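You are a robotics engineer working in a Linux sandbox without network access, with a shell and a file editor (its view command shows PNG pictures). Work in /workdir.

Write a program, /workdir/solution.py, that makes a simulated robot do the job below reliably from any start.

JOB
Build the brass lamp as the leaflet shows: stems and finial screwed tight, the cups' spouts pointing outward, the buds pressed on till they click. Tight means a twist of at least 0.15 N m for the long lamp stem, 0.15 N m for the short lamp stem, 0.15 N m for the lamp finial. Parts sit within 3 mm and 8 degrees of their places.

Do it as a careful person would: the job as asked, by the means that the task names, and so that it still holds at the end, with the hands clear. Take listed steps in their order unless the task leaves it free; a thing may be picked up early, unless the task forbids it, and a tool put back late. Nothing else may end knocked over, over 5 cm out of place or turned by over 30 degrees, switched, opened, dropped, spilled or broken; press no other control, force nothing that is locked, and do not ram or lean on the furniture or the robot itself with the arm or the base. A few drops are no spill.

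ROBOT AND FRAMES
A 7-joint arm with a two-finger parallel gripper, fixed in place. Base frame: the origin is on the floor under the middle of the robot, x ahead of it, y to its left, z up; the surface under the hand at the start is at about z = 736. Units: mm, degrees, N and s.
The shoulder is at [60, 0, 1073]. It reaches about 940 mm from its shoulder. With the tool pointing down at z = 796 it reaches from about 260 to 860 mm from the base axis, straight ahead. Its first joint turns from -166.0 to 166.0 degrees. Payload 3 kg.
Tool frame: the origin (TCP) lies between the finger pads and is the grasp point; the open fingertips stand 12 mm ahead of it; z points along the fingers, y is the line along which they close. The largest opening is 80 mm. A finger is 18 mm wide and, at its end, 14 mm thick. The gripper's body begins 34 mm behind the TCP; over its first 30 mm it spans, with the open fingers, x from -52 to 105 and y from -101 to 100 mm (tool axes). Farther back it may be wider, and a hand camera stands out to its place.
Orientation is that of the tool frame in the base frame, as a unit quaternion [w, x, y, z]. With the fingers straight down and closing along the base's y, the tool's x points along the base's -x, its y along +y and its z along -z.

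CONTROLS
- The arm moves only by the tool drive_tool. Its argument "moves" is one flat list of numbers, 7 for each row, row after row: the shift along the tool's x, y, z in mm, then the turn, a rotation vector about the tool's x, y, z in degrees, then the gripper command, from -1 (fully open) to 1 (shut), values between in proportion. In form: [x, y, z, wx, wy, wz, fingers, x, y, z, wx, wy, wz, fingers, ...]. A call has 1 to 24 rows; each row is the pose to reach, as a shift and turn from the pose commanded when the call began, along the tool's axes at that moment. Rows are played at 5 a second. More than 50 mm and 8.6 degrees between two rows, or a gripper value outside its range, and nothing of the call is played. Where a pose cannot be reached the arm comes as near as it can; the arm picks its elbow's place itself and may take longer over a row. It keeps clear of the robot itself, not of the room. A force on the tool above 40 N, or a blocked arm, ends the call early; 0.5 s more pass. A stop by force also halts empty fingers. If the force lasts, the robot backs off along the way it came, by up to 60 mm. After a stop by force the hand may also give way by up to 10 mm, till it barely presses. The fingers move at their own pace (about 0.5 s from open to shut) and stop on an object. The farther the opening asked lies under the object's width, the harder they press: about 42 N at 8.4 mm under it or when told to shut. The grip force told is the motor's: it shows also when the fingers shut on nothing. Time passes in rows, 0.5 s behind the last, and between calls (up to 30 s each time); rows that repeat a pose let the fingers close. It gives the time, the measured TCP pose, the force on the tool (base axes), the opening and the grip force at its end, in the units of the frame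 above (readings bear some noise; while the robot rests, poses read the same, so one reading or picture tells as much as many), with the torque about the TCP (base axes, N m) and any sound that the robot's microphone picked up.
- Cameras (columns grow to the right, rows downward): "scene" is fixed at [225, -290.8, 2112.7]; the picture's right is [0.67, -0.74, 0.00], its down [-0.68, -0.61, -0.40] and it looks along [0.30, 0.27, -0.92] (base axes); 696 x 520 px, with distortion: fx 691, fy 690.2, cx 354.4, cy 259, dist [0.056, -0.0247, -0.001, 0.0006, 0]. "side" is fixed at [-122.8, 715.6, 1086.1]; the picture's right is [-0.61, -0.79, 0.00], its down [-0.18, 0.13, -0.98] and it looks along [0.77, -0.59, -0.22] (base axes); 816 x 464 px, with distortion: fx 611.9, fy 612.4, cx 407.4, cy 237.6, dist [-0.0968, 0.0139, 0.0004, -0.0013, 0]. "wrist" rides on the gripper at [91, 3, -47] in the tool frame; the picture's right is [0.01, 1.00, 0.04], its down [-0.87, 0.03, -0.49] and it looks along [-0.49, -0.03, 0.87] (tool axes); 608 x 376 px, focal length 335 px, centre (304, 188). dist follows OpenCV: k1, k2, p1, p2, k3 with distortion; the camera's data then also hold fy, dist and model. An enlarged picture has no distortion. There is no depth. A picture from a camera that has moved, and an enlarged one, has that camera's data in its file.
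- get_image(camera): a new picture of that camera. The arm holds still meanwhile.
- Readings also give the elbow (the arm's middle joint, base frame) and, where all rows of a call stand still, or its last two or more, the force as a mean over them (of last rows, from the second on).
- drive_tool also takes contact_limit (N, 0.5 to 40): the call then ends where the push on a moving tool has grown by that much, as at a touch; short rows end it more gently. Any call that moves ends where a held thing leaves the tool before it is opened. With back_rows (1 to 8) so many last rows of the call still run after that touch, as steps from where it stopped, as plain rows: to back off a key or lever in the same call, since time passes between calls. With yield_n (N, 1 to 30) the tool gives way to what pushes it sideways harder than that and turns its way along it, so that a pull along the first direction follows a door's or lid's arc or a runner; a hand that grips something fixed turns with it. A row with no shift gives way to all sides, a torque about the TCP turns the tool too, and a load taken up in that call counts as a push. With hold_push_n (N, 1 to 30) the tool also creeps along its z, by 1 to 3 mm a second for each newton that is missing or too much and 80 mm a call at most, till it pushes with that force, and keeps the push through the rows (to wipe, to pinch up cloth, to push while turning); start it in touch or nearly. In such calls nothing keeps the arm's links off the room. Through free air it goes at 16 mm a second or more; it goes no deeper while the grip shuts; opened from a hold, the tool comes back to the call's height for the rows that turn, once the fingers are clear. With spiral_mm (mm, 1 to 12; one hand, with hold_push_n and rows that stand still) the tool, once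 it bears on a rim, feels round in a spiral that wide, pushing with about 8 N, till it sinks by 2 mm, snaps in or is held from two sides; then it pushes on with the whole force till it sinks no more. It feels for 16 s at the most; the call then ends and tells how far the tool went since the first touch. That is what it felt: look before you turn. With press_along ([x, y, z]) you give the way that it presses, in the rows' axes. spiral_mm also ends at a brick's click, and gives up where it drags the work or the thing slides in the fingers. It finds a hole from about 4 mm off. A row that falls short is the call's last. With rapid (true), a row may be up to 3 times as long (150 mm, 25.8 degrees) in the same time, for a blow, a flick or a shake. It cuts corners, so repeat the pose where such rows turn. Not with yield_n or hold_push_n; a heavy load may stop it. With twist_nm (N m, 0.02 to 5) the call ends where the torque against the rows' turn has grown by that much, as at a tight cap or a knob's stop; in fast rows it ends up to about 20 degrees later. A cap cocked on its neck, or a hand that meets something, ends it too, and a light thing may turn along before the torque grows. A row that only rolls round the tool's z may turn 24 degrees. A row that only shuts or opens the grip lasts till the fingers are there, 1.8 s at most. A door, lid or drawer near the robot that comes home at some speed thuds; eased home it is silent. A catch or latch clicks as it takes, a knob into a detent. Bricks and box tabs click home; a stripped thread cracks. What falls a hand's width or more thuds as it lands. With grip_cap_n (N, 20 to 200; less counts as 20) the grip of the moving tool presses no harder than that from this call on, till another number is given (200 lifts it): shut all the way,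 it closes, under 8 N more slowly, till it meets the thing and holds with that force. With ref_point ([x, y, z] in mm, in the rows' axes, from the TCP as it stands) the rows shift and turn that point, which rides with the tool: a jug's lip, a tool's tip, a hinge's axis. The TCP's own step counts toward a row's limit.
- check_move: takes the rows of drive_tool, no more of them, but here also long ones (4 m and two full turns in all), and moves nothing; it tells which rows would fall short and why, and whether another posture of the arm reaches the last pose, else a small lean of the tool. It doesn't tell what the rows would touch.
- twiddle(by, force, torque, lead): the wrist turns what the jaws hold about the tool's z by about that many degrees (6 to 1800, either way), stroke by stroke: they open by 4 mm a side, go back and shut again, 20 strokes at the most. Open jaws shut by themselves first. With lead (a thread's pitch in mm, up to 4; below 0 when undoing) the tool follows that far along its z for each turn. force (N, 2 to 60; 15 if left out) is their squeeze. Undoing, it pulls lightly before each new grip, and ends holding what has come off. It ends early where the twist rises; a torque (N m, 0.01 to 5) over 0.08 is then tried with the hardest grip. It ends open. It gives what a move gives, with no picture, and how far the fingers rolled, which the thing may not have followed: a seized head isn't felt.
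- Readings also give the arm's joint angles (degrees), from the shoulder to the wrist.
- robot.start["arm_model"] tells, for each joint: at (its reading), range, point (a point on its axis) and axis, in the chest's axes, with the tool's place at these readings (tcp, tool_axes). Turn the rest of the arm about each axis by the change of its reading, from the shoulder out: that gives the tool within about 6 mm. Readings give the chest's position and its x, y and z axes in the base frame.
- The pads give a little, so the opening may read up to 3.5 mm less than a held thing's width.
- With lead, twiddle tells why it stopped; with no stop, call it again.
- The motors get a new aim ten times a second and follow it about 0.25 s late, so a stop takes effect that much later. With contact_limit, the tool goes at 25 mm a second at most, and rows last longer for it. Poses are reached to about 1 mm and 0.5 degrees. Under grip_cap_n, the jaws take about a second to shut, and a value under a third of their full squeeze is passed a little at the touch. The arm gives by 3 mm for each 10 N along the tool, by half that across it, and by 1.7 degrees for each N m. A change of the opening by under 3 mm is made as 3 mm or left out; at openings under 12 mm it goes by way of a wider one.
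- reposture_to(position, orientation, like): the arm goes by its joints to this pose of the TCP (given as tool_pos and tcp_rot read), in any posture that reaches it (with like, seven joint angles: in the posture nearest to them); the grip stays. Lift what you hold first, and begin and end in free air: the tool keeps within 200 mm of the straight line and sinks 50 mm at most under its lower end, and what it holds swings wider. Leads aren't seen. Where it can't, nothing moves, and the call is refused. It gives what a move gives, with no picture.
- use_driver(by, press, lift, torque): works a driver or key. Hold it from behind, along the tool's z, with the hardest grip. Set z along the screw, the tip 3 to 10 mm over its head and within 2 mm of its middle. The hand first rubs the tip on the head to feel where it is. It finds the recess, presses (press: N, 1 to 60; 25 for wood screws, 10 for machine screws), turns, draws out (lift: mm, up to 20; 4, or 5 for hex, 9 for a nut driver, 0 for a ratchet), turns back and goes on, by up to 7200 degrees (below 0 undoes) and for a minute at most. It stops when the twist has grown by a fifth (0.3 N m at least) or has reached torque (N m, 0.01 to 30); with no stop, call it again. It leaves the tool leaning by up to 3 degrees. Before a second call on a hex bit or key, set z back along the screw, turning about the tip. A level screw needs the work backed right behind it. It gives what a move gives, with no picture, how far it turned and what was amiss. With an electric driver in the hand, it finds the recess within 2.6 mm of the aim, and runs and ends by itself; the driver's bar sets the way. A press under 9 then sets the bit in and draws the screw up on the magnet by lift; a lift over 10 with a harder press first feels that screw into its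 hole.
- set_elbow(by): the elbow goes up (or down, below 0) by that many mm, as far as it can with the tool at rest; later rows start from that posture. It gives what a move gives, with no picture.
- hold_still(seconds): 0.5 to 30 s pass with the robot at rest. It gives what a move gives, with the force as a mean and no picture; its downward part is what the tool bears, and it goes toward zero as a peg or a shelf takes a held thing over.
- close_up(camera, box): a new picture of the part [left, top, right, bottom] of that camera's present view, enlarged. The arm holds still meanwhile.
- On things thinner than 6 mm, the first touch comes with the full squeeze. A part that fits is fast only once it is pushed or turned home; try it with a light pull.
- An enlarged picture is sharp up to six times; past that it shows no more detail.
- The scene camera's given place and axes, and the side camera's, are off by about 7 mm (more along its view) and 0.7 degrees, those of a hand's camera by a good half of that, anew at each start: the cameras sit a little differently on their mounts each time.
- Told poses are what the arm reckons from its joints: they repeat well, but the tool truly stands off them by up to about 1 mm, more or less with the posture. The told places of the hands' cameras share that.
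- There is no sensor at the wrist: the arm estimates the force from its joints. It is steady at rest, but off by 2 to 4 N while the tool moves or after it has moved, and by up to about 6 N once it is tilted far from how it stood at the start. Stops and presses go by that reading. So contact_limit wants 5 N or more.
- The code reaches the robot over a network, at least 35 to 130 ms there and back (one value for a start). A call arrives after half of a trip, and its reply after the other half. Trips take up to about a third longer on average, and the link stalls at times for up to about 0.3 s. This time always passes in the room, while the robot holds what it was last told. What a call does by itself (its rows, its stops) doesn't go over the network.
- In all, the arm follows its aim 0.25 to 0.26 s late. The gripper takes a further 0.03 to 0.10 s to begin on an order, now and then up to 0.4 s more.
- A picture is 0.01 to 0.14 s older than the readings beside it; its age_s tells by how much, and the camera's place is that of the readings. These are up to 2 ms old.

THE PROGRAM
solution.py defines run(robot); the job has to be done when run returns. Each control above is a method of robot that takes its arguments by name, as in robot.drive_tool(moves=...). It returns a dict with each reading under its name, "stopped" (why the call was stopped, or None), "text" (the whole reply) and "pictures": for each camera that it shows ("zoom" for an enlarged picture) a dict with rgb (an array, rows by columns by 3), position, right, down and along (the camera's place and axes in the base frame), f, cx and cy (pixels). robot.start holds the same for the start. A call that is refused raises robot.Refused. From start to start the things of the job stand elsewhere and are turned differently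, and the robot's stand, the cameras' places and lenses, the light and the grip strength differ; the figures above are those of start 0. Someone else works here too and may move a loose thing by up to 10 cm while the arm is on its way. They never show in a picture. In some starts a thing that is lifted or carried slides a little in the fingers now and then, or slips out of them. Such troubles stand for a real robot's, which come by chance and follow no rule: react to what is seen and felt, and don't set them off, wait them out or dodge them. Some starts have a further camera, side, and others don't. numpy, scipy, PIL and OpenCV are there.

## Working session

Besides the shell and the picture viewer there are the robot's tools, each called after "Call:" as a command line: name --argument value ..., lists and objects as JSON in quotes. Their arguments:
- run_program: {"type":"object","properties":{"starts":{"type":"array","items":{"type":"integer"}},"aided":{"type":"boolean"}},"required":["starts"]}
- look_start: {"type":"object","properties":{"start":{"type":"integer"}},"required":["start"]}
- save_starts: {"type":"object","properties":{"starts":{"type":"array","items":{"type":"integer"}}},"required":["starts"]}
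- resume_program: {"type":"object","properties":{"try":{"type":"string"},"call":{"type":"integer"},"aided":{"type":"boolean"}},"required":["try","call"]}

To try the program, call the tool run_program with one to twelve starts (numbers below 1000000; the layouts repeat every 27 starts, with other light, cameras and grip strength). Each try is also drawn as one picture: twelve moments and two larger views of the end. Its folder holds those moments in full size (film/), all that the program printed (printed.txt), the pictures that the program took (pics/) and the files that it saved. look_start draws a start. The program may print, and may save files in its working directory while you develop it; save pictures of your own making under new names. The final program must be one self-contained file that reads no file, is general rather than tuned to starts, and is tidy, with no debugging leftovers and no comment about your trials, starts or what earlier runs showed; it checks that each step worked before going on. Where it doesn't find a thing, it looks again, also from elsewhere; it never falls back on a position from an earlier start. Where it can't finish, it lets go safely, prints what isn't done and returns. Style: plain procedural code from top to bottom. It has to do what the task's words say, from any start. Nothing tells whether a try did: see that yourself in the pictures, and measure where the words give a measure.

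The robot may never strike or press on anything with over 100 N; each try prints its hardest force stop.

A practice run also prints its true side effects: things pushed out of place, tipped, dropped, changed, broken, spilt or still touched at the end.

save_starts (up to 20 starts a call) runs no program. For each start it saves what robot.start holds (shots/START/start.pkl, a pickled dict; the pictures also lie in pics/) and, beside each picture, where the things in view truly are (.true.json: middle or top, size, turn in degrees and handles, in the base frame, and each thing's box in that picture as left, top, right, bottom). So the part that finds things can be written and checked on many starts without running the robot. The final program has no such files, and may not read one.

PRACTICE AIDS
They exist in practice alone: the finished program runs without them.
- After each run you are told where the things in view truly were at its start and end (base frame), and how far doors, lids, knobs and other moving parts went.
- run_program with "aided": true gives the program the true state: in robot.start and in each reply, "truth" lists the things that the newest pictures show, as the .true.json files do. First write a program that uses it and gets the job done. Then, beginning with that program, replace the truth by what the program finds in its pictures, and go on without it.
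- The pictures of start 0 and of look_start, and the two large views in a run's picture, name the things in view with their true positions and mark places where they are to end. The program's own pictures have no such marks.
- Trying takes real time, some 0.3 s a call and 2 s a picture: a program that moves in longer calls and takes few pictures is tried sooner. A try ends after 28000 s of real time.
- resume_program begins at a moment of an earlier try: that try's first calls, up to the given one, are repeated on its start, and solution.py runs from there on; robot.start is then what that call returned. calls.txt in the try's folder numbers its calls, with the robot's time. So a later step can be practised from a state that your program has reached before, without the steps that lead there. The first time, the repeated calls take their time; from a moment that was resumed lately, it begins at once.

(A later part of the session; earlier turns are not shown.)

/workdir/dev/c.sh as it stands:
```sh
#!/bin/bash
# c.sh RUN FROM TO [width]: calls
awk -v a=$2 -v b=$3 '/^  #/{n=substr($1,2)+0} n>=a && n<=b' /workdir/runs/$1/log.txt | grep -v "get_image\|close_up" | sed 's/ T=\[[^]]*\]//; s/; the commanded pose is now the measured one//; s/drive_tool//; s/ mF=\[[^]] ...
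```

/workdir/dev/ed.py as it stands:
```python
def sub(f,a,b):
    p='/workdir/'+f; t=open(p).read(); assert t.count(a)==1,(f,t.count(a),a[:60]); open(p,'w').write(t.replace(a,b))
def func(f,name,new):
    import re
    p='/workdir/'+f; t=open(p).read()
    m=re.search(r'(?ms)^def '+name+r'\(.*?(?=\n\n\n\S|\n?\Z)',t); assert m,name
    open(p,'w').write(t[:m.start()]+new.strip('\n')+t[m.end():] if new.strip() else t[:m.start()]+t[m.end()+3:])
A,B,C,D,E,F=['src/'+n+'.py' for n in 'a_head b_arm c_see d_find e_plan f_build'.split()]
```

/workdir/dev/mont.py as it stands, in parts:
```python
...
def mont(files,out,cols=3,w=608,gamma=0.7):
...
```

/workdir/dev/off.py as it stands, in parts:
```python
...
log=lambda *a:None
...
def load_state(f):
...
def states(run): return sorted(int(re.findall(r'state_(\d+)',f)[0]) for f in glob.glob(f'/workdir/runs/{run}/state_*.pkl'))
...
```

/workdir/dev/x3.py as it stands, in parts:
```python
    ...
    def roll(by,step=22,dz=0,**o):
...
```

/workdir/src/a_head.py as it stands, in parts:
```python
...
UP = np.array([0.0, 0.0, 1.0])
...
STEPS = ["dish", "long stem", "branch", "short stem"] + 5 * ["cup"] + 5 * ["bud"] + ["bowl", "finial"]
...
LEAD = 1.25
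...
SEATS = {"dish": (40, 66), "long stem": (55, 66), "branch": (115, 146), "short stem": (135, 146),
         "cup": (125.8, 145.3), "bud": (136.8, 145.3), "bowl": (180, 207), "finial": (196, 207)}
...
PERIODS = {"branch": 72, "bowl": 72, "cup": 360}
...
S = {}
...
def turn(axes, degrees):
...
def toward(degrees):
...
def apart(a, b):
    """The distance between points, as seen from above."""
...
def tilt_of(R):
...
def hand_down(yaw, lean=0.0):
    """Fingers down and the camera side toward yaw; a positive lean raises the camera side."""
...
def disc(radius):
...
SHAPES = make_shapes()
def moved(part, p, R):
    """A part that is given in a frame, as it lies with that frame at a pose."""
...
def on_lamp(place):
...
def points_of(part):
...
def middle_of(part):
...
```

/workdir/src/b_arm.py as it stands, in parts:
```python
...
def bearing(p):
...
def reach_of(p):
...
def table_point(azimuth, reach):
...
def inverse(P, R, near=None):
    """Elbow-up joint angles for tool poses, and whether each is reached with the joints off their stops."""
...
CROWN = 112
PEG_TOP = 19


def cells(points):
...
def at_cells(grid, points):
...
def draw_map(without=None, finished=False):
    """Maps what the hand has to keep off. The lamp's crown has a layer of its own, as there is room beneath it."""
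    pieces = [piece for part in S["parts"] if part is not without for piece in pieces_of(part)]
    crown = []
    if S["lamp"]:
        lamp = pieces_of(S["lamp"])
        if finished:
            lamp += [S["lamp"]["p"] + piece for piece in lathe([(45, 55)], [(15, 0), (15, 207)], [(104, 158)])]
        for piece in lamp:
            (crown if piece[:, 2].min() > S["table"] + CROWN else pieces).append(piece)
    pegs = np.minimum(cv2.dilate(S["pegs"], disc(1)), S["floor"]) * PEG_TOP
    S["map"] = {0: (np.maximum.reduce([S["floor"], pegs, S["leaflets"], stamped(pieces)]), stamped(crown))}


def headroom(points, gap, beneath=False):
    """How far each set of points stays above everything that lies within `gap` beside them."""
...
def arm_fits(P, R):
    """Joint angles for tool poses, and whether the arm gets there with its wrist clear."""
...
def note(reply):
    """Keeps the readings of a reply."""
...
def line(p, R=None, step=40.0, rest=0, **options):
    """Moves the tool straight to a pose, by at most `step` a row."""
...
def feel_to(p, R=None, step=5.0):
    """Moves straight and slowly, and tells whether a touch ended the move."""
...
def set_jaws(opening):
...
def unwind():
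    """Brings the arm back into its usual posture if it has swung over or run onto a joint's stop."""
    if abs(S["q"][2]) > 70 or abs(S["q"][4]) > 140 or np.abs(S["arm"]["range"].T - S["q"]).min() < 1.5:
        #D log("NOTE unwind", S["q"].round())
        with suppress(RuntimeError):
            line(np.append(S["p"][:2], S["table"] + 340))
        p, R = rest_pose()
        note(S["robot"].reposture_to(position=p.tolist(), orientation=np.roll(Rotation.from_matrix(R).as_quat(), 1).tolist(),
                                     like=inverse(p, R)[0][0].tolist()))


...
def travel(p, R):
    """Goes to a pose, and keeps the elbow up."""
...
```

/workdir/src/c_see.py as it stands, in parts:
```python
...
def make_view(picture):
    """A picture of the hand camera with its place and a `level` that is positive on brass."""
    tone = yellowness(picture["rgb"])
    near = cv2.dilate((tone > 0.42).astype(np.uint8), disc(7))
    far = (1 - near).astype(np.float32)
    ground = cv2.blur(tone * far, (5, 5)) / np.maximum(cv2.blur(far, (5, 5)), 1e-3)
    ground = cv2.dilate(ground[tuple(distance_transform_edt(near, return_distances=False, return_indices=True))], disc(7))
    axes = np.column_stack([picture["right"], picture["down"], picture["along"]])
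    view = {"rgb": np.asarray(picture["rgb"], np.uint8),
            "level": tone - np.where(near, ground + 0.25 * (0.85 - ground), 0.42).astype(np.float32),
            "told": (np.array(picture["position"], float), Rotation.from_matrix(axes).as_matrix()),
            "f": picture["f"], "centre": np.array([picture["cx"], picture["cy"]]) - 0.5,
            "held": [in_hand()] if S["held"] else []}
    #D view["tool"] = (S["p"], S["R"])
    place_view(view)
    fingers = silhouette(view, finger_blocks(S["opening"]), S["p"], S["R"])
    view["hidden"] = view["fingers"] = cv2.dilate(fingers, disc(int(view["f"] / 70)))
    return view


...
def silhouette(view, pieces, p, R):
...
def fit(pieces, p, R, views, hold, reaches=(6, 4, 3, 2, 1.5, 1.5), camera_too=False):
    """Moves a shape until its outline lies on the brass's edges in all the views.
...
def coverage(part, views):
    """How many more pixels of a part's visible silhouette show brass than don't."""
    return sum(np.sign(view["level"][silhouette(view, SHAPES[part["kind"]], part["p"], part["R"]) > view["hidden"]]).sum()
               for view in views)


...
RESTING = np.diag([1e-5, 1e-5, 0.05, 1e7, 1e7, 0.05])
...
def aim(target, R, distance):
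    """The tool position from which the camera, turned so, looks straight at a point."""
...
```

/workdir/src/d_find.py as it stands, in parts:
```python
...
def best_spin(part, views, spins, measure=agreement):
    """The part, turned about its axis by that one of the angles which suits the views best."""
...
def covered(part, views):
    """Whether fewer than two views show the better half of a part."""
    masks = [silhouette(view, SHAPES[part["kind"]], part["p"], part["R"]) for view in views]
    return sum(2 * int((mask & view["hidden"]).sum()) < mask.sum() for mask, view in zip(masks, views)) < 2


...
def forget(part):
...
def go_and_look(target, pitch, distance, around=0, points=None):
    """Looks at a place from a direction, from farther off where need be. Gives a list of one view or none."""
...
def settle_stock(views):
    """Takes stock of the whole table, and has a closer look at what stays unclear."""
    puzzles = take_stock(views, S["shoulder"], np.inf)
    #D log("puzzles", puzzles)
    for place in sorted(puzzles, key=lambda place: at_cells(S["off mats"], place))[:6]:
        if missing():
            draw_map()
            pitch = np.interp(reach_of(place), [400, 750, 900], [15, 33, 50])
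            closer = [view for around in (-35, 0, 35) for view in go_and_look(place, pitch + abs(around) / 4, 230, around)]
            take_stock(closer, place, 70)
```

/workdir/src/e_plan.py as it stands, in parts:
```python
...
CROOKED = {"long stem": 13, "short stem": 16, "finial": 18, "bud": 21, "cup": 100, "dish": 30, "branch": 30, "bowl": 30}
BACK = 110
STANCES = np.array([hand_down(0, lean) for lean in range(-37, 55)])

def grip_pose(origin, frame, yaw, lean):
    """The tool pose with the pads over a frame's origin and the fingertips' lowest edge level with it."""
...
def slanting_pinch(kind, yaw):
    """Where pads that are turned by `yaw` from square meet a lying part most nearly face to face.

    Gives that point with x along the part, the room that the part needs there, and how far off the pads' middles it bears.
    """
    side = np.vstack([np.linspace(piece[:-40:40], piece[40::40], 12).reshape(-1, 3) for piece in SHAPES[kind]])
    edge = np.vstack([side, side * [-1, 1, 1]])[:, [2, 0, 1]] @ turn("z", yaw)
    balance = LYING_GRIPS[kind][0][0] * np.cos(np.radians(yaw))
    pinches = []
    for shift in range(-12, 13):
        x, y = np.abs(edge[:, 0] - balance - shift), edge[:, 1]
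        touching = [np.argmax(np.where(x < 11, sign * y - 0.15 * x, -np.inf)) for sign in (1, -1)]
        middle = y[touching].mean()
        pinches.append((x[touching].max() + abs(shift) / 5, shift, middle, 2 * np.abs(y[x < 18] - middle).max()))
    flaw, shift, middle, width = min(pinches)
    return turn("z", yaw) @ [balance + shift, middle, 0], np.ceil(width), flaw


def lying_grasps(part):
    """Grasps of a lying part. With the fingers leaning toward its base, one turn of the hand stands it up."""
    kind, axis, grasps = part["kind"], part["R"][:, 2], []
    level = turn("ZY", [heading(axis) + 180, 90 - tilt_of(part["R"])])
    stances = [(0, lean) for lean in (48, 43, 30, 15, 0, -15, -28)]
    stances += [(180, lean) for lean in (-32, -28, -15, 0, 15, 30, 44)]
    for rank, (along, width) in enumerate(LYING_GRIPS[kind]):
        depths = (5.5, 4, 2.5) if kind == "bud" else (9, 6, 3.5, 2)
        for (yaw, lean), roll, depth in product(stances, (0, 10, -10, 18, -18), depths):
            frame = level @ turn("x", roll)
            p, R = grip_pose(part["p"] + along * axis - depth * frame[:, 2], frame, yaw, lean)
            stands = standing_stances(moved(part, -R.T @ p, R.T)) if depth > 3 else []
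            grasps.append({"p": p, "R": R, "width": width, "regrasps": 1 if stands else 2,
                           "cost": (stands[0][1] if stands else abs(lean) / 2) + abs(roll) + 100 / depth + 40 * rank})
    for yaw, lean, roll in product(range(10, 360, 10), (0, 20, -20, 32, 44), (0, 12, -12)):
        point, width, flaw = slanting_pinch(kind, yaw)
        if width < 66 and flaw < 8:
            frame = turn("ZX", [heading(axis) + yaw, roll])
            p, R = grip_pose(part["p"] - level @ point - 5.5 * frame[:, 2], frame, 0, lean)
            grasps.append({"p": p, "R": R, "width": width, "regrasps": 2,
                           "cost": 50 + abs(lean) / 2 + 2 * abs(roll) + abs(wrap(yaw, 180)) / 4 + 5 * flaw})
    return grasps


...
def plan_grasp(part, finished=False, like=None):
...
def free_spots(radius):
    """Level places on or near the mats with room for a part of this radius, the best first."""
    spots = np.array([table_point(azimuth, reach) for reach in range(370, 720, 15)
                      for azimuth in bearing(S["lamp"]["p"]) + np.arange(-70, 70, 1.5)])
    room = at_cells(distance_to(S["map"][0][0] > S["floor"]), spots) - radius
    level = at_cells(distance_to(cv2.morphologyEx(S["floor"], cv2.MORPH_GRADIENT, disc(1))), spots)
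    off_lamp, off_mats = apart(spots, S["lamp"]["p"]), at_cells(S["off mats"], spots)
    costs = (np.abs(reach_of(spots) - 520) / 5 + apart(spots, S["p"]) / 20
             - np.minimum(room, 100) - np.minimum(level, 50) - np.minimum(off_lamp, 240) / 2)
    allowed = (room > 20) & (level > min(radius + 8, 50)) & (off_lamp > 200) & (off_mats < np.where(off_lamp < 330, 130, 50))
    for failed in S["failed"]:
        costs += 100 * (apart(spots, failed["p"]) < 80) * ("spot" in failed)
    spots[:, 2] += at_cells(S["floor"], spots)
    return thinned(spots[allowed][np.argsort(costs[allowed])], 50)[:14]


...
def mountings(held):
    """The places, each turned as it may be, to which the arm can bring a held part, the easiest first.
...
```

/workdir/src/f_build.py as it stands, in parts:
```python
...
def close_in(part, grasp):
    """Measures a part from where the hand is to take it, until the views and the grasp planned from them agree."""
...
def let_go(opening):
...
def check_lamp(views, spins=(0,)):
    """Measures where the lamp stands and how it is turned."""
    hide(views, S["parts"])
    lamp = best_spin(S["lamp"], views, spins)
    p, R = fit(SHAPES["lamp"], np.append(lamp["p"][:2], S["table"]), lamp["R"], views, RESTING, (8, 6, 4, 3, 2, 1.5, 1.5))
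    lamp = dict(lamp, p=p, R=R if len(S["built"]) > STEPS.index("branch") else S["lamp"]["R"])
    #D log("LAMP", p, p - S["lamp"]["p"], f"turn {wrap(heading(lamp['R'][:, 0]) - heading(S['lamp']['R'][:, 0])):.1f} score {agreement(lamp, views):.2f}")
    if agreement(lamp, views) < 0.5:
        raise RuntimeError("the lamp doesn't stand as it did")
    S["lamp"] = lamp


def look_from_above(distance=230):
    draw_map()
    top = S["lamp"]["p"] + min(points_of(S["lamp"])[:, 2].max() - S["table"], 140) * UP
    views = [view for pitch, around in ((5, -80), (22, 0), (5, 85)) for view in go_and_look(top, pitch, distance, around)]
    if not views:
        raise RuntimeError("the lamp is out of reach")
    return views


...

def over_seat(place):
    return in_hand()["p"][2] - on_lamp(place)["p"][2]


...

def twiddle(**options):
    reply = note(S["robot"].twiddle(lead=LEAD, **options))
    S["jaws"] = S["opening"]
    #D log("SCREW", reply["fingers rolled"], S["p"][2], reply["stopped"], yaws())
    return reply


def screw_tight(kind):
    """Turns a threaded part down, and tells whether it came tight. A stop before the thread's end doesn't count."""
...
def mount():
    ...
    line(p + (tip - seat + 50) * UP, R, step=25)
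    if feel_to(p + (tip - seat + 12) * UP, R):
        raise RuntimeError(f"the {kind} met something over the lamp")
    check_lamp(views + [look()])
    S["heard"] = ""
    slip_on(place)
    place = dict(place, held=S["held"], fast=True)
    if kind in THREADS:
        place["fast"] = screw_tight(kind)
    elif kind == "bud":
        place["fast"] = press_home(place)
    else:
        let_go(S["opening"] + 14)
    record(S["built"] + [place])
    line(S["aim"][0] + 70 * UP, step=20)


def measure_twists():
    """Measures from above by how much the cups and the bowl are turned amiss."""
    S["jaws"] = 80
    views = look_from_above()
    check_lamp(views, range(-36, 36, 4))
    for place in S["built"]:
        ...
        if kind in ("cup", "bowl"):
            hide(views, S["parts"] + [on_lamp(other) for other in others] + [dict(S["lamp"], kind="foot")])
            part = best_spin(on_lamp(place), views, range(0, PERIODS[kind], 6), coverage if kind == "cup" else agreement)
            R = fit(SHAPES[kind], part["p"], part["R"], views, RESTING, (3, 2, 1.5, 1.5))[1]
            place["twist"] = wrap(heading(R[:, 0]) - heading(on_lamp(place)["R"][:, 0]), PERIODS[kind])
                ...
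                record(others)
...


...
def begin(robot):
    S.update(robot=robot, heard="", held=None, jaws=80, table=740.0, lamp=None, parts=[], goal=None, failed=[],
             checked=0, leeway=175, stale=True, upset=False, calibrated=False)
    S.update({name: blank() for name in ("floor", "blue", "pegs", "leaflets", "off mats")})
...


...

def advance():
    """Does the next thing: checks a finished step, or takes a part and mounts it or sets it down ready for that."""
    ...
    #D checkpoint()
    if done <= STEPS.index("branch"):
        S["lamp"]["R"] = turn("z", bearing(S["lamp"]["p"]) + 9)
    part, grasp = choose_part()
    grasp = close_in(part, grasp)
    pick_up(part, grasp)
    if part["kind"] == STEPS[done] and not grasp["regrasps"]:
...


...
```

```bash
cd /workdir && dev/c.sh 028_start160 930 1085 300 | grep -v "^  #"; for r in runs/026_* runs/028_*; do echo -n "$r "; grep "twiddle" $r/log.txt | grep "by=20 " | sed -E 's/.* F=(\[[^]]*\]).*fingers rolled=([-0-9.]+).*/\1 \2/' | tr '\n' ' '; echo; done
```

```text
PICK finial [803.73  92.84 755.16] tilt 90 score 0.88 {'p': array([795.06, 105.45, 761.57]), 'width': 56.0, 'regrasps': 2, 'cost': 243.01917752525597, 'jaws': 68.0} 0.0
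HOLD finial [-0.01 -0.54 -0.08] [ 0. -0. -0.] 0.89 -> 0.97 taken
HOLD finial [ 0.63 -0.54 -0.66] [-0.01  1.35 -1.75] 0.89 -> 0.99 
HOLD finial [ 0.63 -0.54 -0.66] [-0.01  1.35 -1.75] 0.89 -> 0.99 
SET DOWN finial {'p': array([ 522.12, -265.11,  761.89]), 'width': 43.0, 'spot': array([ 511.59, -257.74,  741.5 ]), 'regrasps': 1, 'cost': 474.2382548519003, 'jaws': 55.0} lean 8.537736562175269e-07 tilt 90.17519205609844
   touch [ 0.58  0.31 -0.39]
CHECKPOINT 952 built 15 cpu 99
PICK finial [ 535.07 -274.59  754.83] tilt 91 score 0.93 {'p': array([ 513.45, -259.37,  757.49]), 'width': 26.6, 'regrasps': 2, 'cost': 215.36396023653668, 'jaws': 38.6} 0.7427546677095904
PICK finial [ 534.77 -274.49  755.06] tilt 91 score 0.92 {'p': array([ 513.21, -259.19,  757.72]), 'width': 26.6, 'regrasps': 2, 'cost': 173.58657289923764, 'jaws': 38.6} 0.7408858271943188
HOLD finial [-0.01  0.12  0.8 ] [-0.  0. -0.] 0.83 -> 0.99 taken
HOLD finial [-0.    0.17  0.85] [-0.    0.37 -0.27] 0.83 -> 0.99 
HOLD finial [-0.    0.17  0.85] [-0.    0.37 -0.27] 0.83 -> 0.99 
SET DOWN finial {'p': array([ 512.45, -257.85,  757.62]), 'width': 28.2, 'spot': array([ 511.59, -257.74,  741.5 ]), 'regrasps': 1, 'cost': 475.3616287847897, 'jaws': 40.2} lean 0.740885827194802 tilt 90.8649738776814
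   touch [-0.15 -0.35 -0.12]
CHECKPOINT 984 built 15 cpu 102
PICK finial [ 538.35 -265.19  754.73] tilt 91 score 0.95 {'p': array([ 512.77, -258.43,  757.23]), 'width': 26.6, 'regrasps': 2, 'cost': 216.0662086684709, 'jaws': 38.6} 1.0746328362737074
PICK finial [ 537.88 -265.21  755.04] tilt 91 score 0.89 {'p': array([ 512.32, -258.35,  757.46]), 'width': 26.6, 'regrasps': 2, 'cost': 174.49774000299894, 'jaws': 38.6} 1.2434680127796014
HOLD finial [-0.01 -0.37  0.28] [-0.  0. -0.] 0.91 -> 0.99 taken
HOLD finial [-0.01 -0.3   0.36] [ 0.    0.48 -0.36] 0.91 -> 0.99 
HOLD finial [-0.01 -0.3   0.36] [ 0.    0.48 -0.36] 0.91 -> 0.99 
SET DOWN finial {'p': array([ 512.64, -258.  ,  757.43]), 'width': 28.2, 'spot': array([ 511.59, -257.74,  741.5 ]), 'regrasps': 1, 'cost': 474.27840614965635, 'jaws': 40.2} lean 1.2434680127796014 tilt 91.44749429727375
   touch [-0.14  0.1  -0.03]
CHECKPOINT 1014 built 15 cpu 105
PICK finial [ 538.39 -264.63  755.12] tilt 91 score 0.95 {'p': array([ 512.78, -257.97,  757.59]), 'width': 26.6, 'regrasps': 2, 'cost': 216.14986983407658, 'jaws': 38.6} 1.1420864308867635
PICK finial [ 537.89 -264.4   755.69] tilt 91 score 0.92 {'p': array([ 513.22, -257.89,  761.19]), 'width': 26.6, 'regrasps': 1, 'cost': 166.69990064238925, 'jaws': 38.6} 28.718011821076118
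NOTE carried over [-0.5  0.3  0.8]
HOLD finial [-0.01 -0.44 -0.16] [-0.  0. -0.] 0.88 -> 0.98 taken
HOLD finial [-0.01 -0.43 -0.09] [ 0.    0.42 -0.13] 0.88 -> 0.99 
HOLD finial [-0.01 -0.43 -0.09] [ 0.    0.42 -0.13] 0.88 -> 0.99 
SET DOWN finial {'p': array([ 513.25, -258.21,  758.39]), 'width': 28.2, 'spot': array([ 511.59, -257.74,  741.5 ]), 'regrasps': 1, 'cost': 473.9142087093791, 'jaws': 40.2} lean 1.1420864308867635 tilt 90.82115522911735
   touch [-0.15 -0.19 -0.09]
CHECKPOINT 1044 built 15 cpu 108
PICK finial [ 538.75 -265.19  755.46] tilt 91 score 0.91 {'p': array([ 514.06, -258.68,  760.89]), 'width': 26.6, 'regrasps': 1, 'cost': 166.81765270128457, 'jaws': 38.6} 28.873500057907023
PICK finial [ 539.41 -265.43  754.79] tilt 91 score 0.95 {'p': array([ 513.78, -258.84,  757.21]), 'width': 26.6, 'regrasps': 2, 'cost': 216.22275547577428, 'jaws': 38.6} 1.2644379353892816
NOTE carried over [ 0.6 -0.4 -0.9]
HOLD finial [-0.    0.21 -0.45] [0. 0. 0.] 0.90 -> 1.00 taken
HOLD finial [-0.06  0.21 -0.4 ] [0.   0.25 0.  ] 0.90 -> 1.00 
HOLD finial [-1.35 -0.01  1.18] [ -0.07 -14.16  -0.53] 0.90 -> 1.00 
SET DOWN finial {'p': array([ 512.84, -258.37,  769.77]), 'width': 28.2, 'spot': array([ 511.59, -257.74,  741.5 ]), 'regrasps': 0, 'cost': 50.33788557125022, 'jaws': 40.2} lean 52.0 tilt 10.514791291124363
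   touch [-0.54 -0.03 -0.97]
CHECKPOINT 1076 built 15 cpu 112
PICK finial [ 510.01 -257.38  741.16] tilt 0 score 0.96 {'p': array([ 510.01, -257.38,  768.16]), 'width': 26.6, 'regrasps': 0, 'cost': -39.419173358912786, 'jaws': 38.6} 7.636383628550902e-06
runs/026_start139 [1.1,-0.3,-1.3] 1.0 [0.7,-0.7,0.0] 1.0 [1.3,-0.1,-0.5] 1.0 
runs/026_start143 [0.7,-0.2,-1.6] 0.0 [0.0,0.5,-1.2] 1.0 [1.1,-1.0,0.3] 1.0 
runs/026_start144 [-1.7,-1.9,0.9] 1.0 [-2.1,-1.3,0.6] 1.0 [-1.4,-0.2,-0.4] 1.0 
runs/026_start145 [0.2,-1.1,1.1] 1.0 [1.8,0.2,0.8] 2.0 [1.6,-0.8,0.7] 1.0 
runs/026_start146 [-0.6,-0.9,0.9] 1.0 [-1.4,-1.4,-0.9] 1.0 [-1.6,-1.2,-2.0] 1.0 
runs/026_start147 [-3.1,-0.7,2.5] 1.0 [-2.6,1.5,2.4] 1.0 [-2.9,-0.9,2.8] 2.0 
runs/026_start148 [-0.3,-1.1,0.1] 20.0 [-0.9,1.4,0.4] 1.0 [-1.7,-0.3,1.0] 2.0 
runs/026_start149 [0.3,1.1,1.1] 1.0 [0.4,1.3,-0.2] 1.0 [0.2,1.8,0.4] 1.0 
runs/026_start150 [-0.4,3.7,-0.8] 20.0 [-1.6,2.8,-1.7] 1.0 [-1.6,2.6,-0.4] 1.0 
runs/026_start151 [1.3,-0.5,0.4] 1.0 [0.1,-0.4,0.6] 2.0 [0.4,-0.9,1.0] 2.0 
runs/026_start152 [1.3,0.4,1.4] 1.0 [-0.6,0.7,0.5] 20.0 [0.2,0.5,1.7] 1.0 
runs/026_start153 [-0.3,0.2,1.6] 2.0 [0.7,-0.3,-0.3] 20.0 [0.0,0.0,-0.5] 1.0 
runs/028_start156 [-0.6,0.3,2.4] 1.0 [-1.0,-0.2,2.2] 1.0 [0.5,0.5,2.7] 2.0 
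runs/028_start159 [1.1,-0.7,0.8] 0.0 [1.0,-1.2,0.8] 1.0 [1.7,-3.3,0.5] 1.0 
runs/028_start160 [0.4,-0.5,-0.3] 20.0 [1.1,-1.2,-1.2] 20.0 [0.2,0.7,-1.9] 20.0 
runs/028_start161 [-0.1,-0.1,0.5] 1.0 [0.2,0.9,-1.6] 2.0 [1.0,1.8,-2.4] 2.0 
runs/028_start166 [-0.4,1.0,0.8] 1.0 [0.5,1.2,0.5] 1.0 [0.0,2.2,0.9] 1.0 
runs/028_start167 [0.0,1.5,0.2] 1.0 [-0.8,-1.2,0.7] 2.0 [-0.5,1.1,-1.1] 1.0 
runs/028_start168 [-2.4,0.4,-0.9] 20.0 [-2.0,0.6,1.5] 20.0 [1.2,0.3,0.3] 1.0 
runs/028_start169 [-1.1,0.6,0.7] 20.0 [-1.4,0.6,0.3] 1.0 [-0.7,0.0,-0.2] 1.0 
runs/028_start170 [-0.6,-1.4,-0.7] 1.0 [0.1,0.7,-1.7] 1.0 [-1.4,0.1,0.9] 2.0 
runs/028_start171 [-0.5,1.2,-0.9] 1.0 [0.4,0.1,-1.2] 2.0 [1.4,-0.4,0.1] 2.0 
runs/028_start172 [-0.5,0.7,-1.5] 0.0 [-0.3,1.7,0.8] 1.0 [-0.2,1.0,0.7] 1.0 
runs/028_start173 [1.5,2.3,0.3] 1.0 [-0.8,0.7,-0.5] 1.0 [0.9,-0.8,0.8] 0.0 
```

```bash
cd /workdir && cat runs/02[0-8]_*/log.txt | grep MISHAP | sed -E 's/the (long stem|short stem|bud|cup|finial|bowl|dish|branch)/the X/' | cut -c1-150 | sort | uniq -c | sort -rn | head -40; grep -c . runs/027_start156/calls.txt; awk '$2>1380 && $2<1470' runs/027_start156/calls.txt | tr '\n' ';' | sed 's/ s drive_tool//g; s/ s get_image/ I/g; s/ s close_up/ Z/g'
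```

```text
     29 MISHAP the X left the fingers ['pick_up', 'play']
     17 MISHAP the fingers met something on their way to the X ['pick_up']
     14 MISHAP the hand can't get at the X ['choose_part']
      8 MISHAP the fingers missed the X ['pick_up']
      6 MISHAP the X isn't where it was ['close_in']
      4 MISHAP the views of the foot disagree ['survey', 'find_bearings', 'calibrate']
      3 MISHAP the hand finds no free way ['survey', 'look_over', 'go_and_look', 'travel']
      2 MISHAP the foot isn't where it was seen ['survey', 'find_bearings', 'calibrate', 'feel_table']
      2 MISHAP the X left the fingers ['set_down', 'travel', 'play']
      1 MISHAP the arm fell short of a pose ['pick_up', 'set_jaws', 'play']
      1 MISHAP the arm fell short of a pose ['mount', 'travel', 'play']
      1 MISHAP the arm fell short of a pose ['mount', 'line', 'play']
      1 MISHAP something has come to lie in the hand's way ['close_in', 'look_round']
1336
797 1380.5;798 1381.7;799 1383.7;800 1389.5;801 1390.6 s set_elbow;802 1391.4;803 1391.5 Z;804 1391.6 I;805 1394.6;806 1396.8;807 1397.8;808 1398.8;809 1400.4;810 1402.3;811 1403.2 s set_elbow;812 1404.0;813 1404.1 I;814 1405.1;815 1405.2 I;816 1406.4;817 1406.5 I;818 1410.1;819 1410.4 I;820 1411.4;821 1411.5 I;822 1412.7;823 1412.8 I;824 1414.0;825 1416.6;826 1417.8;827 1419.8;828 1423.2;829 1423.3 Z;830 1424.8;831 1424.8 I;832 1425.9;833 1428.1;834 1428.2 I;835 1429.5;836 1431.9;837 1433.9;838 1435.5;839 1436.9;840 1438.7;841 1442.1;842 1445.3;843 1445.4 I;844 1448.0;845 1449.2 s set_elbow;846 1450.0;847 1450.1 I;848 1454.5;849 1454.6 I;850 1458.2;851 1458.3 I;852 1462.1;853 1462.2 I;854 1466.5;855 1466.6 I;856 1468.8;857 1468.9 I;
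```

```bash
cd /workdir/dev && cat > t22.py <<'E'
"""graspability of parts dropped near the lamp"""
from off import *
run='028_start156'
for k in states(run):
    load_state(f'/workdir/runs/{run}/state_{k}.pkl')
    if len(S['built'])>=12: break
S['parts']=[]; S['failed']=[]
rng=np.random.default_rng(0)
L=S['lamp']['p']
kind=sys.argv[1]; tilt=float(sys.argv[2])
for d in map(int,sys.argv[3:]):
    row=''
    for az in range(0,360,30):
        n=0
        for t in range(4):
            part={'kind':kind,'p':np.zeros(3),'R':turn('ZYZ',[rng.uniform(0,360),tilt,180])}
            c=L+d*toward(bearing(L)+180+az+rng.uniform(-15,15))
            part['p']=c-middle_of(part); part['p'][2]+=S['table']+at_cells(S['floor'],points_of(part)).max()-points_of(part)[:,2].min()
            S['parts']=[part]
            n+=plan_grasp(part) is not None
        row+=str(n)
    print(kind,d,row,flush=True)
E
(time python3 t22.py bud 90 78 90 100 110 125 140 160) 2>&1 | grep -v "^$\|user\|sys" & (python3 t22.py cup 0 90 100 115 130 150; python3 t22.py cup 180 90 100 115 130 150) ; wait
```

```text
cup 90 000000000000
cup 100 000203000100
cup 115 021404033010
cup 130 332444133330
cup 150 444444444443
cup 90 000000000000
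cup 100 100104000110
bud 78 000000000000
bud 90 000000000000
bud 100 001000000000
bud 110 202304011020
bud 125 443324143231
bud 140 444444444444
bud 160 443444444424
real	2m15.268s
cup 115 022304043110
cup 130 232434143240
cup 150 444444434443
```

```bash
cd /workdir/dev && cat > reloc.py <<'E'
"""where in a run without log the lamp was looked for anew"""
import sys,glob,os,json,numpy as np
run=sys.argv[1]
L=[l.split() for l in open(f'/workdir/runs/{run}/calls.txt')]
calls=[int(l[0]) for l in L if l[3] in('get_image','close_up')]
files=sorted((f for f in glob.glob(f'/workdir/runs/{run}/pics/*.json') if not os.path.basename(f).startswith('000')),key=lambda f:int(os.path.basename(f).split('_')[0]))
last=0
for c,f in zip(calls,files):
    j=json.load(open(f)); pitch=np.degrees(np.arccos(-j['along'][2]))
    if abs(pitch-38)<1.2 and 1090<j['position'][2]<1145 and c>45:
        if c>last+10:
            print(c,os.path.basename(f),' '.join(f"{L[k][0]}:{float(L[k][1])-float(L[k-1][1]):.1f}{L[k][3][0].upper() if L[k][3]!='drive_tool' else ''}" for k in range(c-16,c)))
            print('   ',[os.path.basename(g)[:-5] for cc,g in zip(calls,files) if c-16<cc<c])
        last=c
E
python3 reloc.py 027_start160; python3 reloc.py 027_start156 | head -12;  python3 reloc.py 027_start161; python3 reloc.py 027_start159; cat mont.py
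```

```text
153 180_wrist.json 138:1.9 139:0.1G 140:1.1 141:0.1G 142:1.2 143:0.1G 144:5.2 145:0.0G 146:1.0 147:0.1G 148:1.2 149:0.1G 150:1.7 151:3.4 152:3.3 153:0.0G
    ['165_wrist', '167_wrist', '169_wrist', '171_wrist', '173_wrist', '175_wrist']
865 924_wrist.json 850:0.1G 851:1.2 852:0.1G 853:3.5 854:0.0G 855:1.0 856:0.1G 857:1.2 858:0.1G 859:1.2 860:2.8 861:0.8 862:1.2 863:3.6 864:3.4 865:0.1G
    ['909_wrist', '911_wrist', '913_wrist', '915_wrist', '917_wrist']
169 199_wrist.json 154:1.2 155:0.1G 156:5.3 157:0.1G 158:1.0 159:0.1G 160:1.2 161:0.1G 162:1.7 163:2.8 164:1.3 165:1.5 166:1.2 167:3.4 168:3.1 169:0.0G
    ['183_wrist', '185_wrist', '187_wrist', '189_wrist']
219 254_wrist.json 204:2.2 205:0.1G 206:8.6 207:0.1G 208:1.0 209:0.1G 210:1.1 211:0.1G 212:1.8 213:2.9 214:1.2 215:1.7 216:1.2 217:3.7 218:3.6 219:0.1G
    ['238_wrist', '240_wrist', '242_wrist', '245_wrist']
422 472_wrist.json 407:0.0G 408:1.1 409:0.0G 410:1.2 411:0.1G 412:1.4 413:2.6 414:1.7 415:2.0 416:2.4 417:1.1 418:3.4 419:2.9 420:1.1S 421:0.8 422:0.1G
    ['456_wrist', '458_wrist', '460_wrist']
645 700_wrist.json 630:3.2 631:0.1G 632:1.0 633:0.1G 634:1.2 635:0.1G 636:1.3 637:2.7 638:1.2 639:2.0 640:1.2 641:3.6 642:3.6 643:1.2S 644:0.8 645:0.1G
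    ['686_wrist', '688_wrist', '690_wrist']
843 902_wrist.json 828:3.4 829:0.1C 830:1.5 831:0.0G 832:1.1 833:2.2 834:0.1G 835:1.3 836:2.4 837:2.0 838:1.6 839:1.4 840:1.8 841:3.4 842:3.2 843:0.1G
    ['888_zoom', '890_wrist', '893_wrist']
889 949_wrist.json 874:2.2 875:0.1G 876:2.2 877:0.1G 878:2.0 879:0.1G 880:2.2 881:0.1G 882:2.2 883:0.1G 884:2.8 885:0.1G 886:3.2 887:3.4 888:2.7 889:0.0G
    ['935_wrist', '937_wrist', '939_wrist', '941_wrist', '943_wrist', '945_wrist']
87 105_wrist.json 72:0.0G 73:2.3 74:0.1G 75:14.7 76:0.1G 77:0.9 78:0.1G 79:1.2 80:0.0G 81:1.2 82:2.5 83:1.2 84:1.1 85:3.6 86:3.6 87:0.1G
    ['086_wrist', '089_wrist', '092_wrist', '094_wrist', '096_wrist']
293 332_wrist.json 278:4.6 279:0.0G 280:3.6 281:0.1G 282:3.8 283:0.0G 284:3.6 285:0.0G 286:1.0 287:0.0G 288:1.4 289:0.0G 290:2.6 291:3.3 292:4.4 293:0.1G
    ['317_wrist', '319_wrist', '322_wrist', '324_wrist', '326_wrist', '328_wrist']
import sys,cv2,numpy as np,glob,os
def mont(files,out,cols=3,w=608,gamma=0.7):
    ims=[]
    for f in files:
        im=cv2.imread(f) if isinstance(f,str) else f
        im=(255*(im/255.)**gamma).astype(np.uint8)
        im=cv2.resize(im,(w,int(im.shape[0]*w/im.shape[1])),interpolation=cv2.INTER_AREA)
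        if isinstance(f,str): cv2.putText(im,os.path.basename(f)[:-4],(4,16),0,0.5,(0,255,255),1)
        ims.append(im)
    h=max(i.shape[0] for i in ims)
    ims=[np.pad(i,((0,h-i.shape[0]),(0,0),(0,0))) for i in ims]
    while len(ims)%cols: ims.append(ims[0]*0)
    cv2.imwrite(out,np.vstack([np.hstack(ims[i:i+cols]) for i in range(0,len(ims),cols)]))
if __name__=='__main__':
    run=glob.glob(f'/workdir/runs/{int(sys.argv[1]):03d}_*')[0]
    cols=int(sys.argv[2]); w=int(sys.argv[3]); fs=[]
    for a in sys.argv[4:]:
        lo,*hi=a.split('-'); hi=hi[0] if hi else lo
        for i in range(int(lo),int(hi)+1): fs+=sorted(glob.glob(f'{run}/pics/{i:03d}_*.png'))
    mont(fs,'/workdir/tmp/m.png',cols,w)
```

```bash
cd /workdir/dev && python3 - <<'E'
from mont import *
import json
a='/workdir/runs/027_start160/pics/'; b='/workdir/runs/027_start156/pics/'
fs=[a+f'{n}_wrist.png' for n in (913,915,917)]+[b+f'{n}_wrist.png' for n in (686,688,690)]
mont(fs,'/workdir/tmp/m.png',3,500)
for f in fs: 
    j=json.load(open(f[:-3]+'json')); print(f[-28:],j['position'],j['along'])
E
```

```text
_start160/pics/913_wrist.png [319.9, 319.2, 938.5] [0.4874, 0.2517, -0.8361]
_start160/pics/915_wrist.png [295.8, 373.2, 938.8] [0.4878, 0.2498, -0.8365]
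_start160/pics/917_wrist.png [296.2, 373.9, 874.2] [0.4873, 0.2508, -0.8364]
_start156/pics/686_wrist.png [443.4, -245.6, 926.3] [0.3118, 0.4888, -0.8147]
_start156/pics/688_wrist.png [495.4, -276.4, 926.5] [0.3103, 0.4894, -0.8151]
_start156/pics/690_wrist.png [495.2, -275.4, 861.5] [0.3121, 0.4883, -0.815]
```

View /workdir/tmp/m.png

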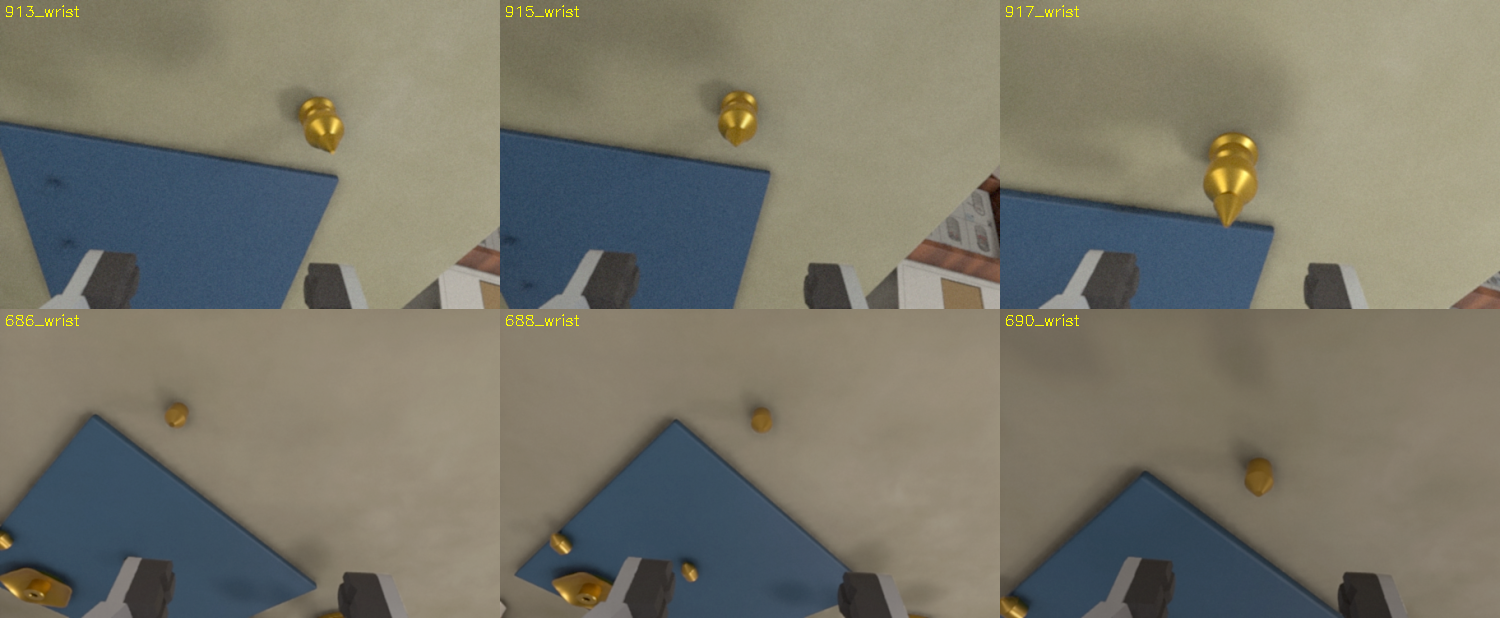

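```bash
cd /workdir/dev && cat > e12.py <<'E'
from ed import *
sub(B,'    if S["lamp"]:\n        lamp = pieces_of','    if S["lamp"] and S["lamp"] is not without:\n        lamp = pieces_of')
sub(B,'''        note(S["robot"].reposture_to(position=p.tolist(), orientation=np.roll(Rotation.from_matrix(R).as_quat(), 1).tolist(),
                                     like=inverse(p, R)[0][0].tolist()))''','''        quaternion, q = np.roll(Rotation.from_matrix(R).as_quat(), 1), inverse(p, R)[0][0]
        note(S["robot"].reposture_to(position=p.tolist(), orientation=quaternion.tolist(), like=q.tolist()))''')
sub(C,'''    ground = cv2.dilate(ground[tuple(distance_transform_edt(near, return_distances=False, return_indices=True))], disc(7))
''','''    nearest = distance_transform_edt(near, return_distances=False, return_indices=True)
    ground = cv2.dilate(ground[tuple(nearest)], disc(7))
''')
sub(C,'''    return sum(np.sign(view["level"][silhouette(view, SHAPES[part["kind"]], part["p"], part["R"]) > view["hidden"]]).sum()
               for view in views)''','''    masks = [silhouette(view, SHAPES[part["kind"]], part["p"], part["R"]) for view in views]
    return sum(np.sign(view["level"][mask > view["hidden"]]).sum() for mask, view in zip(masks, views))''')
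sub(D,'''            closer = [view for around in (-35, 0, 35) for view in go_and_look(place, pitch + abs(around) / 4, 230, around)]
''','''            closer = [view for around in (-35, 0, 35)
                      for view in go_and_look(place, pitch + abs(around) / 4, 230, around)]
''')
sub(E,'''Gives that point with x along the part, the room that the part needs there, and how far off the pads' middles it bears.''',
'''Gives that point (x along the part), the room that the part needs there, and how far off the pads' middles it bears.''')
sub(E,'''    allowed = (room > 20) & (level > min(radius + 8, 50)) & (off_lamp > 200) & (off_mats < np.where(off_lamp < 330, 130, 50))
''','''    allowed = (room > 20) & (level > min(radius + 8, 50))
    allowed &= (off_lamp > 200) & (off_mats < np.where(off_lamp < 330, 130, 50))
''')
sub(F,'''    p, R = fit(SHAPES["lamp"], np.append(lamp["p"][:2], S["table"]), lamp["R"], views, RESTING, (8, 6, 4, 3, 2, 1.5, 1.5))
''','''    p = np.append(lamp["p"][:2], S["table"])
    p, R = fit(SHAPES["lamp"], p, lamp["R"], views, RESTING, (8, 6, 4, 3, 2, 1.5, 1.5))
''')
sub(F,'''    views = [view for pitch, around in ((5, -80), (22, 0), (5, 85)) for view in go_and_look(top, pitch, distance, around)]
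''','''    views = [view for pitch, around in ((5, -80), (22, 0), (5, 85)) for view in go_and_look(top, pitch, 230, around)]
''')
sub(F,'def look_from_above(distance=230):','def look_from_above():')
sub(F,'''            part = best_spin(on_lamp(place), views, range(0, PERIODS[kind], 6), coverage if kind == "cup" else agreement)
''','''            measure = coverage if kind == "cup" else agreement
            part = best_spin(on_lamp(place), views, range(0, PERIODS[kind], 6), measure)
''')
sub(E,'for lean in (-32, -28, -15, 0, 15, 30, 44)]','for lean in (-32, -28, -24, -15, 0, 15, 30, 44)]')
func(E,'choose_part','''
def plan_lamp_move():
    """A place for the lamp on the bare table, in easy reach and far from the loose parts, and the lift on its way."""
    draw_map(S["lamp"])
    p = S["lamp"]["p"]
    spots = np.array([table_point(azimuth, reach) for reach in range(450, 665, 10)
                      for azimuth in bearing(p) + np.arange(-25, 25, 0.7)])
    spots = spots[(headroom(spots[:, None], 75) == 0) & (at_cells(S["off mats"], spots) < 130)]
    if not len(spots):
        raise RuntimeError("there is no other place for the lamp")
    lifts = 9 - headroom(np.linspace(p, spots, 20, axis=1), 75)
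    room = np.min([apart(spots, middle_of(part)) for part in S["parts"]], 0, initial=LAMP_ROOM)
    best = np.argmin(apart(spots, p) + 2 * lifts - 4 * room)
    return spots[best], lifts[best]


def due_parts():
    kind = STEPS[len(S["built"])]
    due = [part for part in S["parts"] if part["kind"] == kind]
    if not due:
        raise RuntimeError(f"no {kind} is to be found")
    return due


def choose_part():
    """The part to take next and its grasp, or None.

    While the lamp is still low, the parts that it would shut in come first.
    If no part of the kind that is due can be taken, one of its neighbours has to make room.
    """
    due = due_parts()
    if due[0]["kind"] == "long stem":
        for part in sorted(S["parts"], key=lambda part: apart(middle_of(part), S["lamp"]["p"])):
            if part is not due[0] and "taken" not in part and apart(middle_of(part), S["lamp"]["p"]) < 260:
                now, later = plan_grasp(part), plan_grasp(part, finished=True)
                if now and (not later or later["cost"] > now["cost"] + 60):
                    return part, now
    plans = [(part, grasp) for part in due if (grasp := plan_grasp(part))]
    if plans:
        return min(plans, key=lambda plan: plan[1]["cost"])
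    for part in sorted(S["parts"], key=lambda part: apart(points_of(part), middle_of(due[0])).min()):
        if apart(points_of(part), middle_of(due[0])).min() < 100 and (grasp := plan_grasp(part)):
            return part, grasp
    return None
''')
sub(E,'BACK = 110\n','''# How far behind a grasp the hand waits, and how far from the lamp's axis a part is out of its way.
BACK = 110
LAMP_ROOM = 190
''')
sub(F,'''def twiddle(**options):
    reply = note(S["robot"].twiddle(lead=LEAD, **options))
    S["jaws"] = S["opening"]
''','''def twiddle(**options):
    reply = note(S["robot"].twiddle(lead=LEAD, **options))
''')
sub(F,'''        place["fast"] = screw_tight(kind)
''','''        place["fast"] = screw_tight(kind)
        let_go(44)
''')
sub(F,'''def over_seat(place):''','''def stud_grip(lamp):
    """The tool pose that has the lamp's topmost stud between the pads."""
    seat, tip = next(SEATS[kind] for kind in STEPS[len(S["built"]):] if kind not in ("cup", "bud"))
    return grip_pose(lamp["p"] + max(seat + 1.5, tip - 19) * UP, np.eye(3), bearing(lamp["p"]) + 180, 0)


def move_lamp():
    """Carries the lamp by its topmost stud, low over the table, to a place where it suits the work better."""
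    spot, lift = plan_lamp_move()
    #D log("NOTE move lamp", (spot - S["lamp"]["p"]).round(), lift)
    S["jaws"] = 80
    check_lamp(look_from_above())
    lamp = dict(S["lamp"], p=spot, R=turn("z", bearing(spot) - bearing(S["lamp"]["p"])) @ S["lamp"]["R"])
    (p, R), (there, turned) = stud_grip(S["lamp"]), stud_grip(lamp)
    S["jaws"] = 24
    travel(p + 60 * UP, R)
    if feel_to(p, R) and S["p"][2] > p[2] + 2:
        raise RuntimeError("the fingers met something over the lamp")
    set_jaws(0)
    for pose in ((p + lift * UP, R), (there + lift * UP, turned)):
        line(*pose, step=5)
        if S["opening"] < 3:
            raise RuntimeError("the lamp left the fingers")
    S["lamp"] = lamp
    feel_to(there - 3 * UP, step=1.5)
    set_jaws(24)
    line(there + 70 * UP, step=20)
    check_lamp(look_from_above(), range(-8, 9, 4))


def over_seat(place):''')
sub(F,'''def advance():''','''def make_room():
    """For parts that are due but can't be taken: they are looked for anew, and the hand may go farther past the mats.

    If that hasn't helped and they lie close to the lamp, the lamp has to go aside.
    """
    due = due_parts()
    if S["leeway"] > LEEWAY and any(apart(middle_of(part), S["lamp"]["p"]) < LAMP_ROOM - 15 for part in due):
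        move_lamp()
    for part in due:
        forget(part)
    S["leeway"] += 50
    raise RuntimeError(f"the hand couldn't get at the {due[0]['kind']}")


def advance():''')
sub(F,'leeway=175','leeway=LEEWAY')
sub(B,'PEG_TOP = 19\n','PEG_TOP = 19\nLEEWAY = 175\n')
sub(F,'''    if done <= STEPS.index("branch"):
        S["lamp"]["R"] = turn("z", bearing(S["lamp"]["p"]) + 9)
    part, grasp = choose_part()
    grasp = close_in(part, grasp)
''','''    if reach_of(S["lamp"]["p"]) > 710:
        move_lamp()
    if done <= STEPS.index("branch"):
        S["lamp"]["R"] = turn("z", bearing(S["lamp"]["p"]) + 9)
    plan = choose_part()
    if not plan:
        return make_room()
    part, grasp = plan[0], close_in(*plan)
''')
E
python3 e12.py && cat > t23.py <<'E'
"""graspability after the lamp's move"""
from off import *
rng=np.random.default_rng(int(sys.argv[1]))
for run in sys.argv[2:]:
    for k in states(run):
        load_state(f'/workdir/runs/{run}/state_{k}.pkl')
        if len(S['built'])>=9: break
    S['failed']=[]; lamp=S['lamp']; L=lamp['p']; others=S['parts']; row=''
    for az in range(0,360,40):
        kind,tilt,d=[('bud',90,80),('bud',90,105),('cup',0,100),('finial',90,110)][rng.integers(4)]
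        part={'kind':kind,'p':np.zeros(3),'R':turn('ZYZ',[rng.uniform(0,360),tilt,180])}
        c=L+d*toward(bearing(L)+180+az+rng.uniform(-15,15))
        part['p']=c-middle_of(part); part['p'][2]+=S['table']+at_cells(S['floor'],points_of(part)).max()-points_of(part)[:,2].min()
        S['parts']=others+[part]; S['lamp']=lamp
        spot,lift=plan_lamp_move()
        S['lamp']=dict(lamp,p=spot,R=turn('z',bearing(spot)-bearing(L))@lamp['R'])
        g=plan_grasp(part)
        draw_map()
        p,R=grip_pose(5.5*UP,np.eye(3),0,0)
        pins={tuple(m['p'].round()) for m in mountings(moved({'kind':'bud','p':np.zeros(3),'R':np.eye(3)},-R.T@p,R.T))}
        row+=f" [{apart(spot,L):.0f} r{reach_of(spot):.0f} ^{lift:.0f} d{apart(spot,middle_of(part)):.0f}{'' if len(pins)==5 else ' PINS'}{'' if g else ' NO'}]"
    print(run[-3:],f"r{reach_of(L):.0f}",row,flush=True)
E
python3 t23.py 1 028_start156 028_start168 028_start172 028_start166 > ../tmp/a.txt & python3 t23.py 2 028_start170 028_start159 028_start167 028_start173; wait; cat ../tmp/a.txt
python3 - <<'E'
from off import *
load_state('/workdir/runs/028_start170/state_%d.pkl'%states('028_start170')[0])
S['parts']=[]
b=bearing(S['lamp']['p'])
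for r in (680,700,720,740,760,780):
    S['lamp']['p']=L=table_point(b,r); draw_map()
    R=hand_down(b+180); ok=[arm_fits(L+z*UP,R)[1][0] for z in (59,128,150)]
    n=''
    for around, pitch, distance, aside in ((0, 38, 360, 170), (-75, 33, 220, 100), (0, 4, 240, -100), (0, 30, 178, 0),(80, 15, 230, -100), (160, 30, 178, 0), (80, 35, 240, 100)):
        t=L+aside*toward(b+around+90); R=hand_down(b+180+around,tilt_of(S['mount'][1])-pitch)
        n+=str(int(any(arm_fits(aim(t,R,distance+e),R)[1][0] for e in (0,45,90))))
    print(r,ok,n)
E
```

```text
170 r626  [60 r660 ^9 d156] [60 r660 ^9 d164] [60 r660 ^9 d169] [96 r550 ^9 d193] [89 r560 ^9 d192] [108 r540 ^9 d187] [156 r490 ^24 d174] [63 r660 ^23 d158] [63 r660 ^9 d162]
159 r548  [86 r630 ^10 d190] [103 r650 ^10 d190] [112 r660 ^10 d181] [87 r470 ^10 d191] [110 r450 ^25 d190] [86 r470 ^10 d191] [97 r460 ^10 d193] [114 r660 ^10 d190] [79 r620 ^10 d189]
167 r580  [91 r660 ^23 d187] [86 r660 ^9 d191] [89 r660 ^9 d161] [131 r450 ^23 d190] [90 r490 ^9 d189] [81 r500 ^9 d191] [91 r500 ^9 d191] [139 r450 ^24 d184] [82 r650 ^9 d192]
173 r606  [63 r660 ^10 d168] [63 r660 ^10 d162] [132 r490 ^10 d189] [129 r490 ^25 d193] [91 r520 ^10 d191] [111 r500 ^25 d189] [119 r490 ^25 d190] [75 r660 ^25 d151] [75 r660 ^10 d179]
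156 r508  [85 r570 ^9 d181] [83 r570 ^9 d182] [80 r560 ^9 d186] [92 r460 ^9 d194] [83 r450 ^9 d191] [77 r450 ^9 d183] [77 r450 ^24 d155] [85 r570 ^9 d177] [85 r570 ^24 d164]
168 r537  [73 r610 ^9 d182] [104 r640 ^24 d173] [77 r480 ^9 d162] [88 r450 ^9 d176] [87 r450 ^9 d185] [80 r460 ^9 d190] [82 r470 ^9 d190] [112 r470 ^9 d193] [83 r620 ^9 d179]
172 r627  [42 r660 ^23 d138] [42 r660 ^9 d142] [145 r490 ^24 d164] [86 r550 ^23 d172] [77 r560 ^9 d180 NO] [106 r530 ^24 d175] [46 r610 ^9 d146] [50 r650 ^9 d155] [50 r660 ^9 d159]
166 r645  [68 r660 ^9 d146] [74 r650 ^9 d174] [104 r600 ^24 d174] [83 r620 ^9 d190] [108 r590 ^24 d173] [92 r560 ^24 d172] [83 r570 ^9 d168] [48 r660 ^9 d152] [241 r470 ^24 d242]
680 [True, True, True] 1101111
700 [True, True, True] 1101011
720 [True, True, True] 1001011
740 [True, True, True] 1001011
760 [True, True, True] 1001011
780 [True, True, True] 1001011
```

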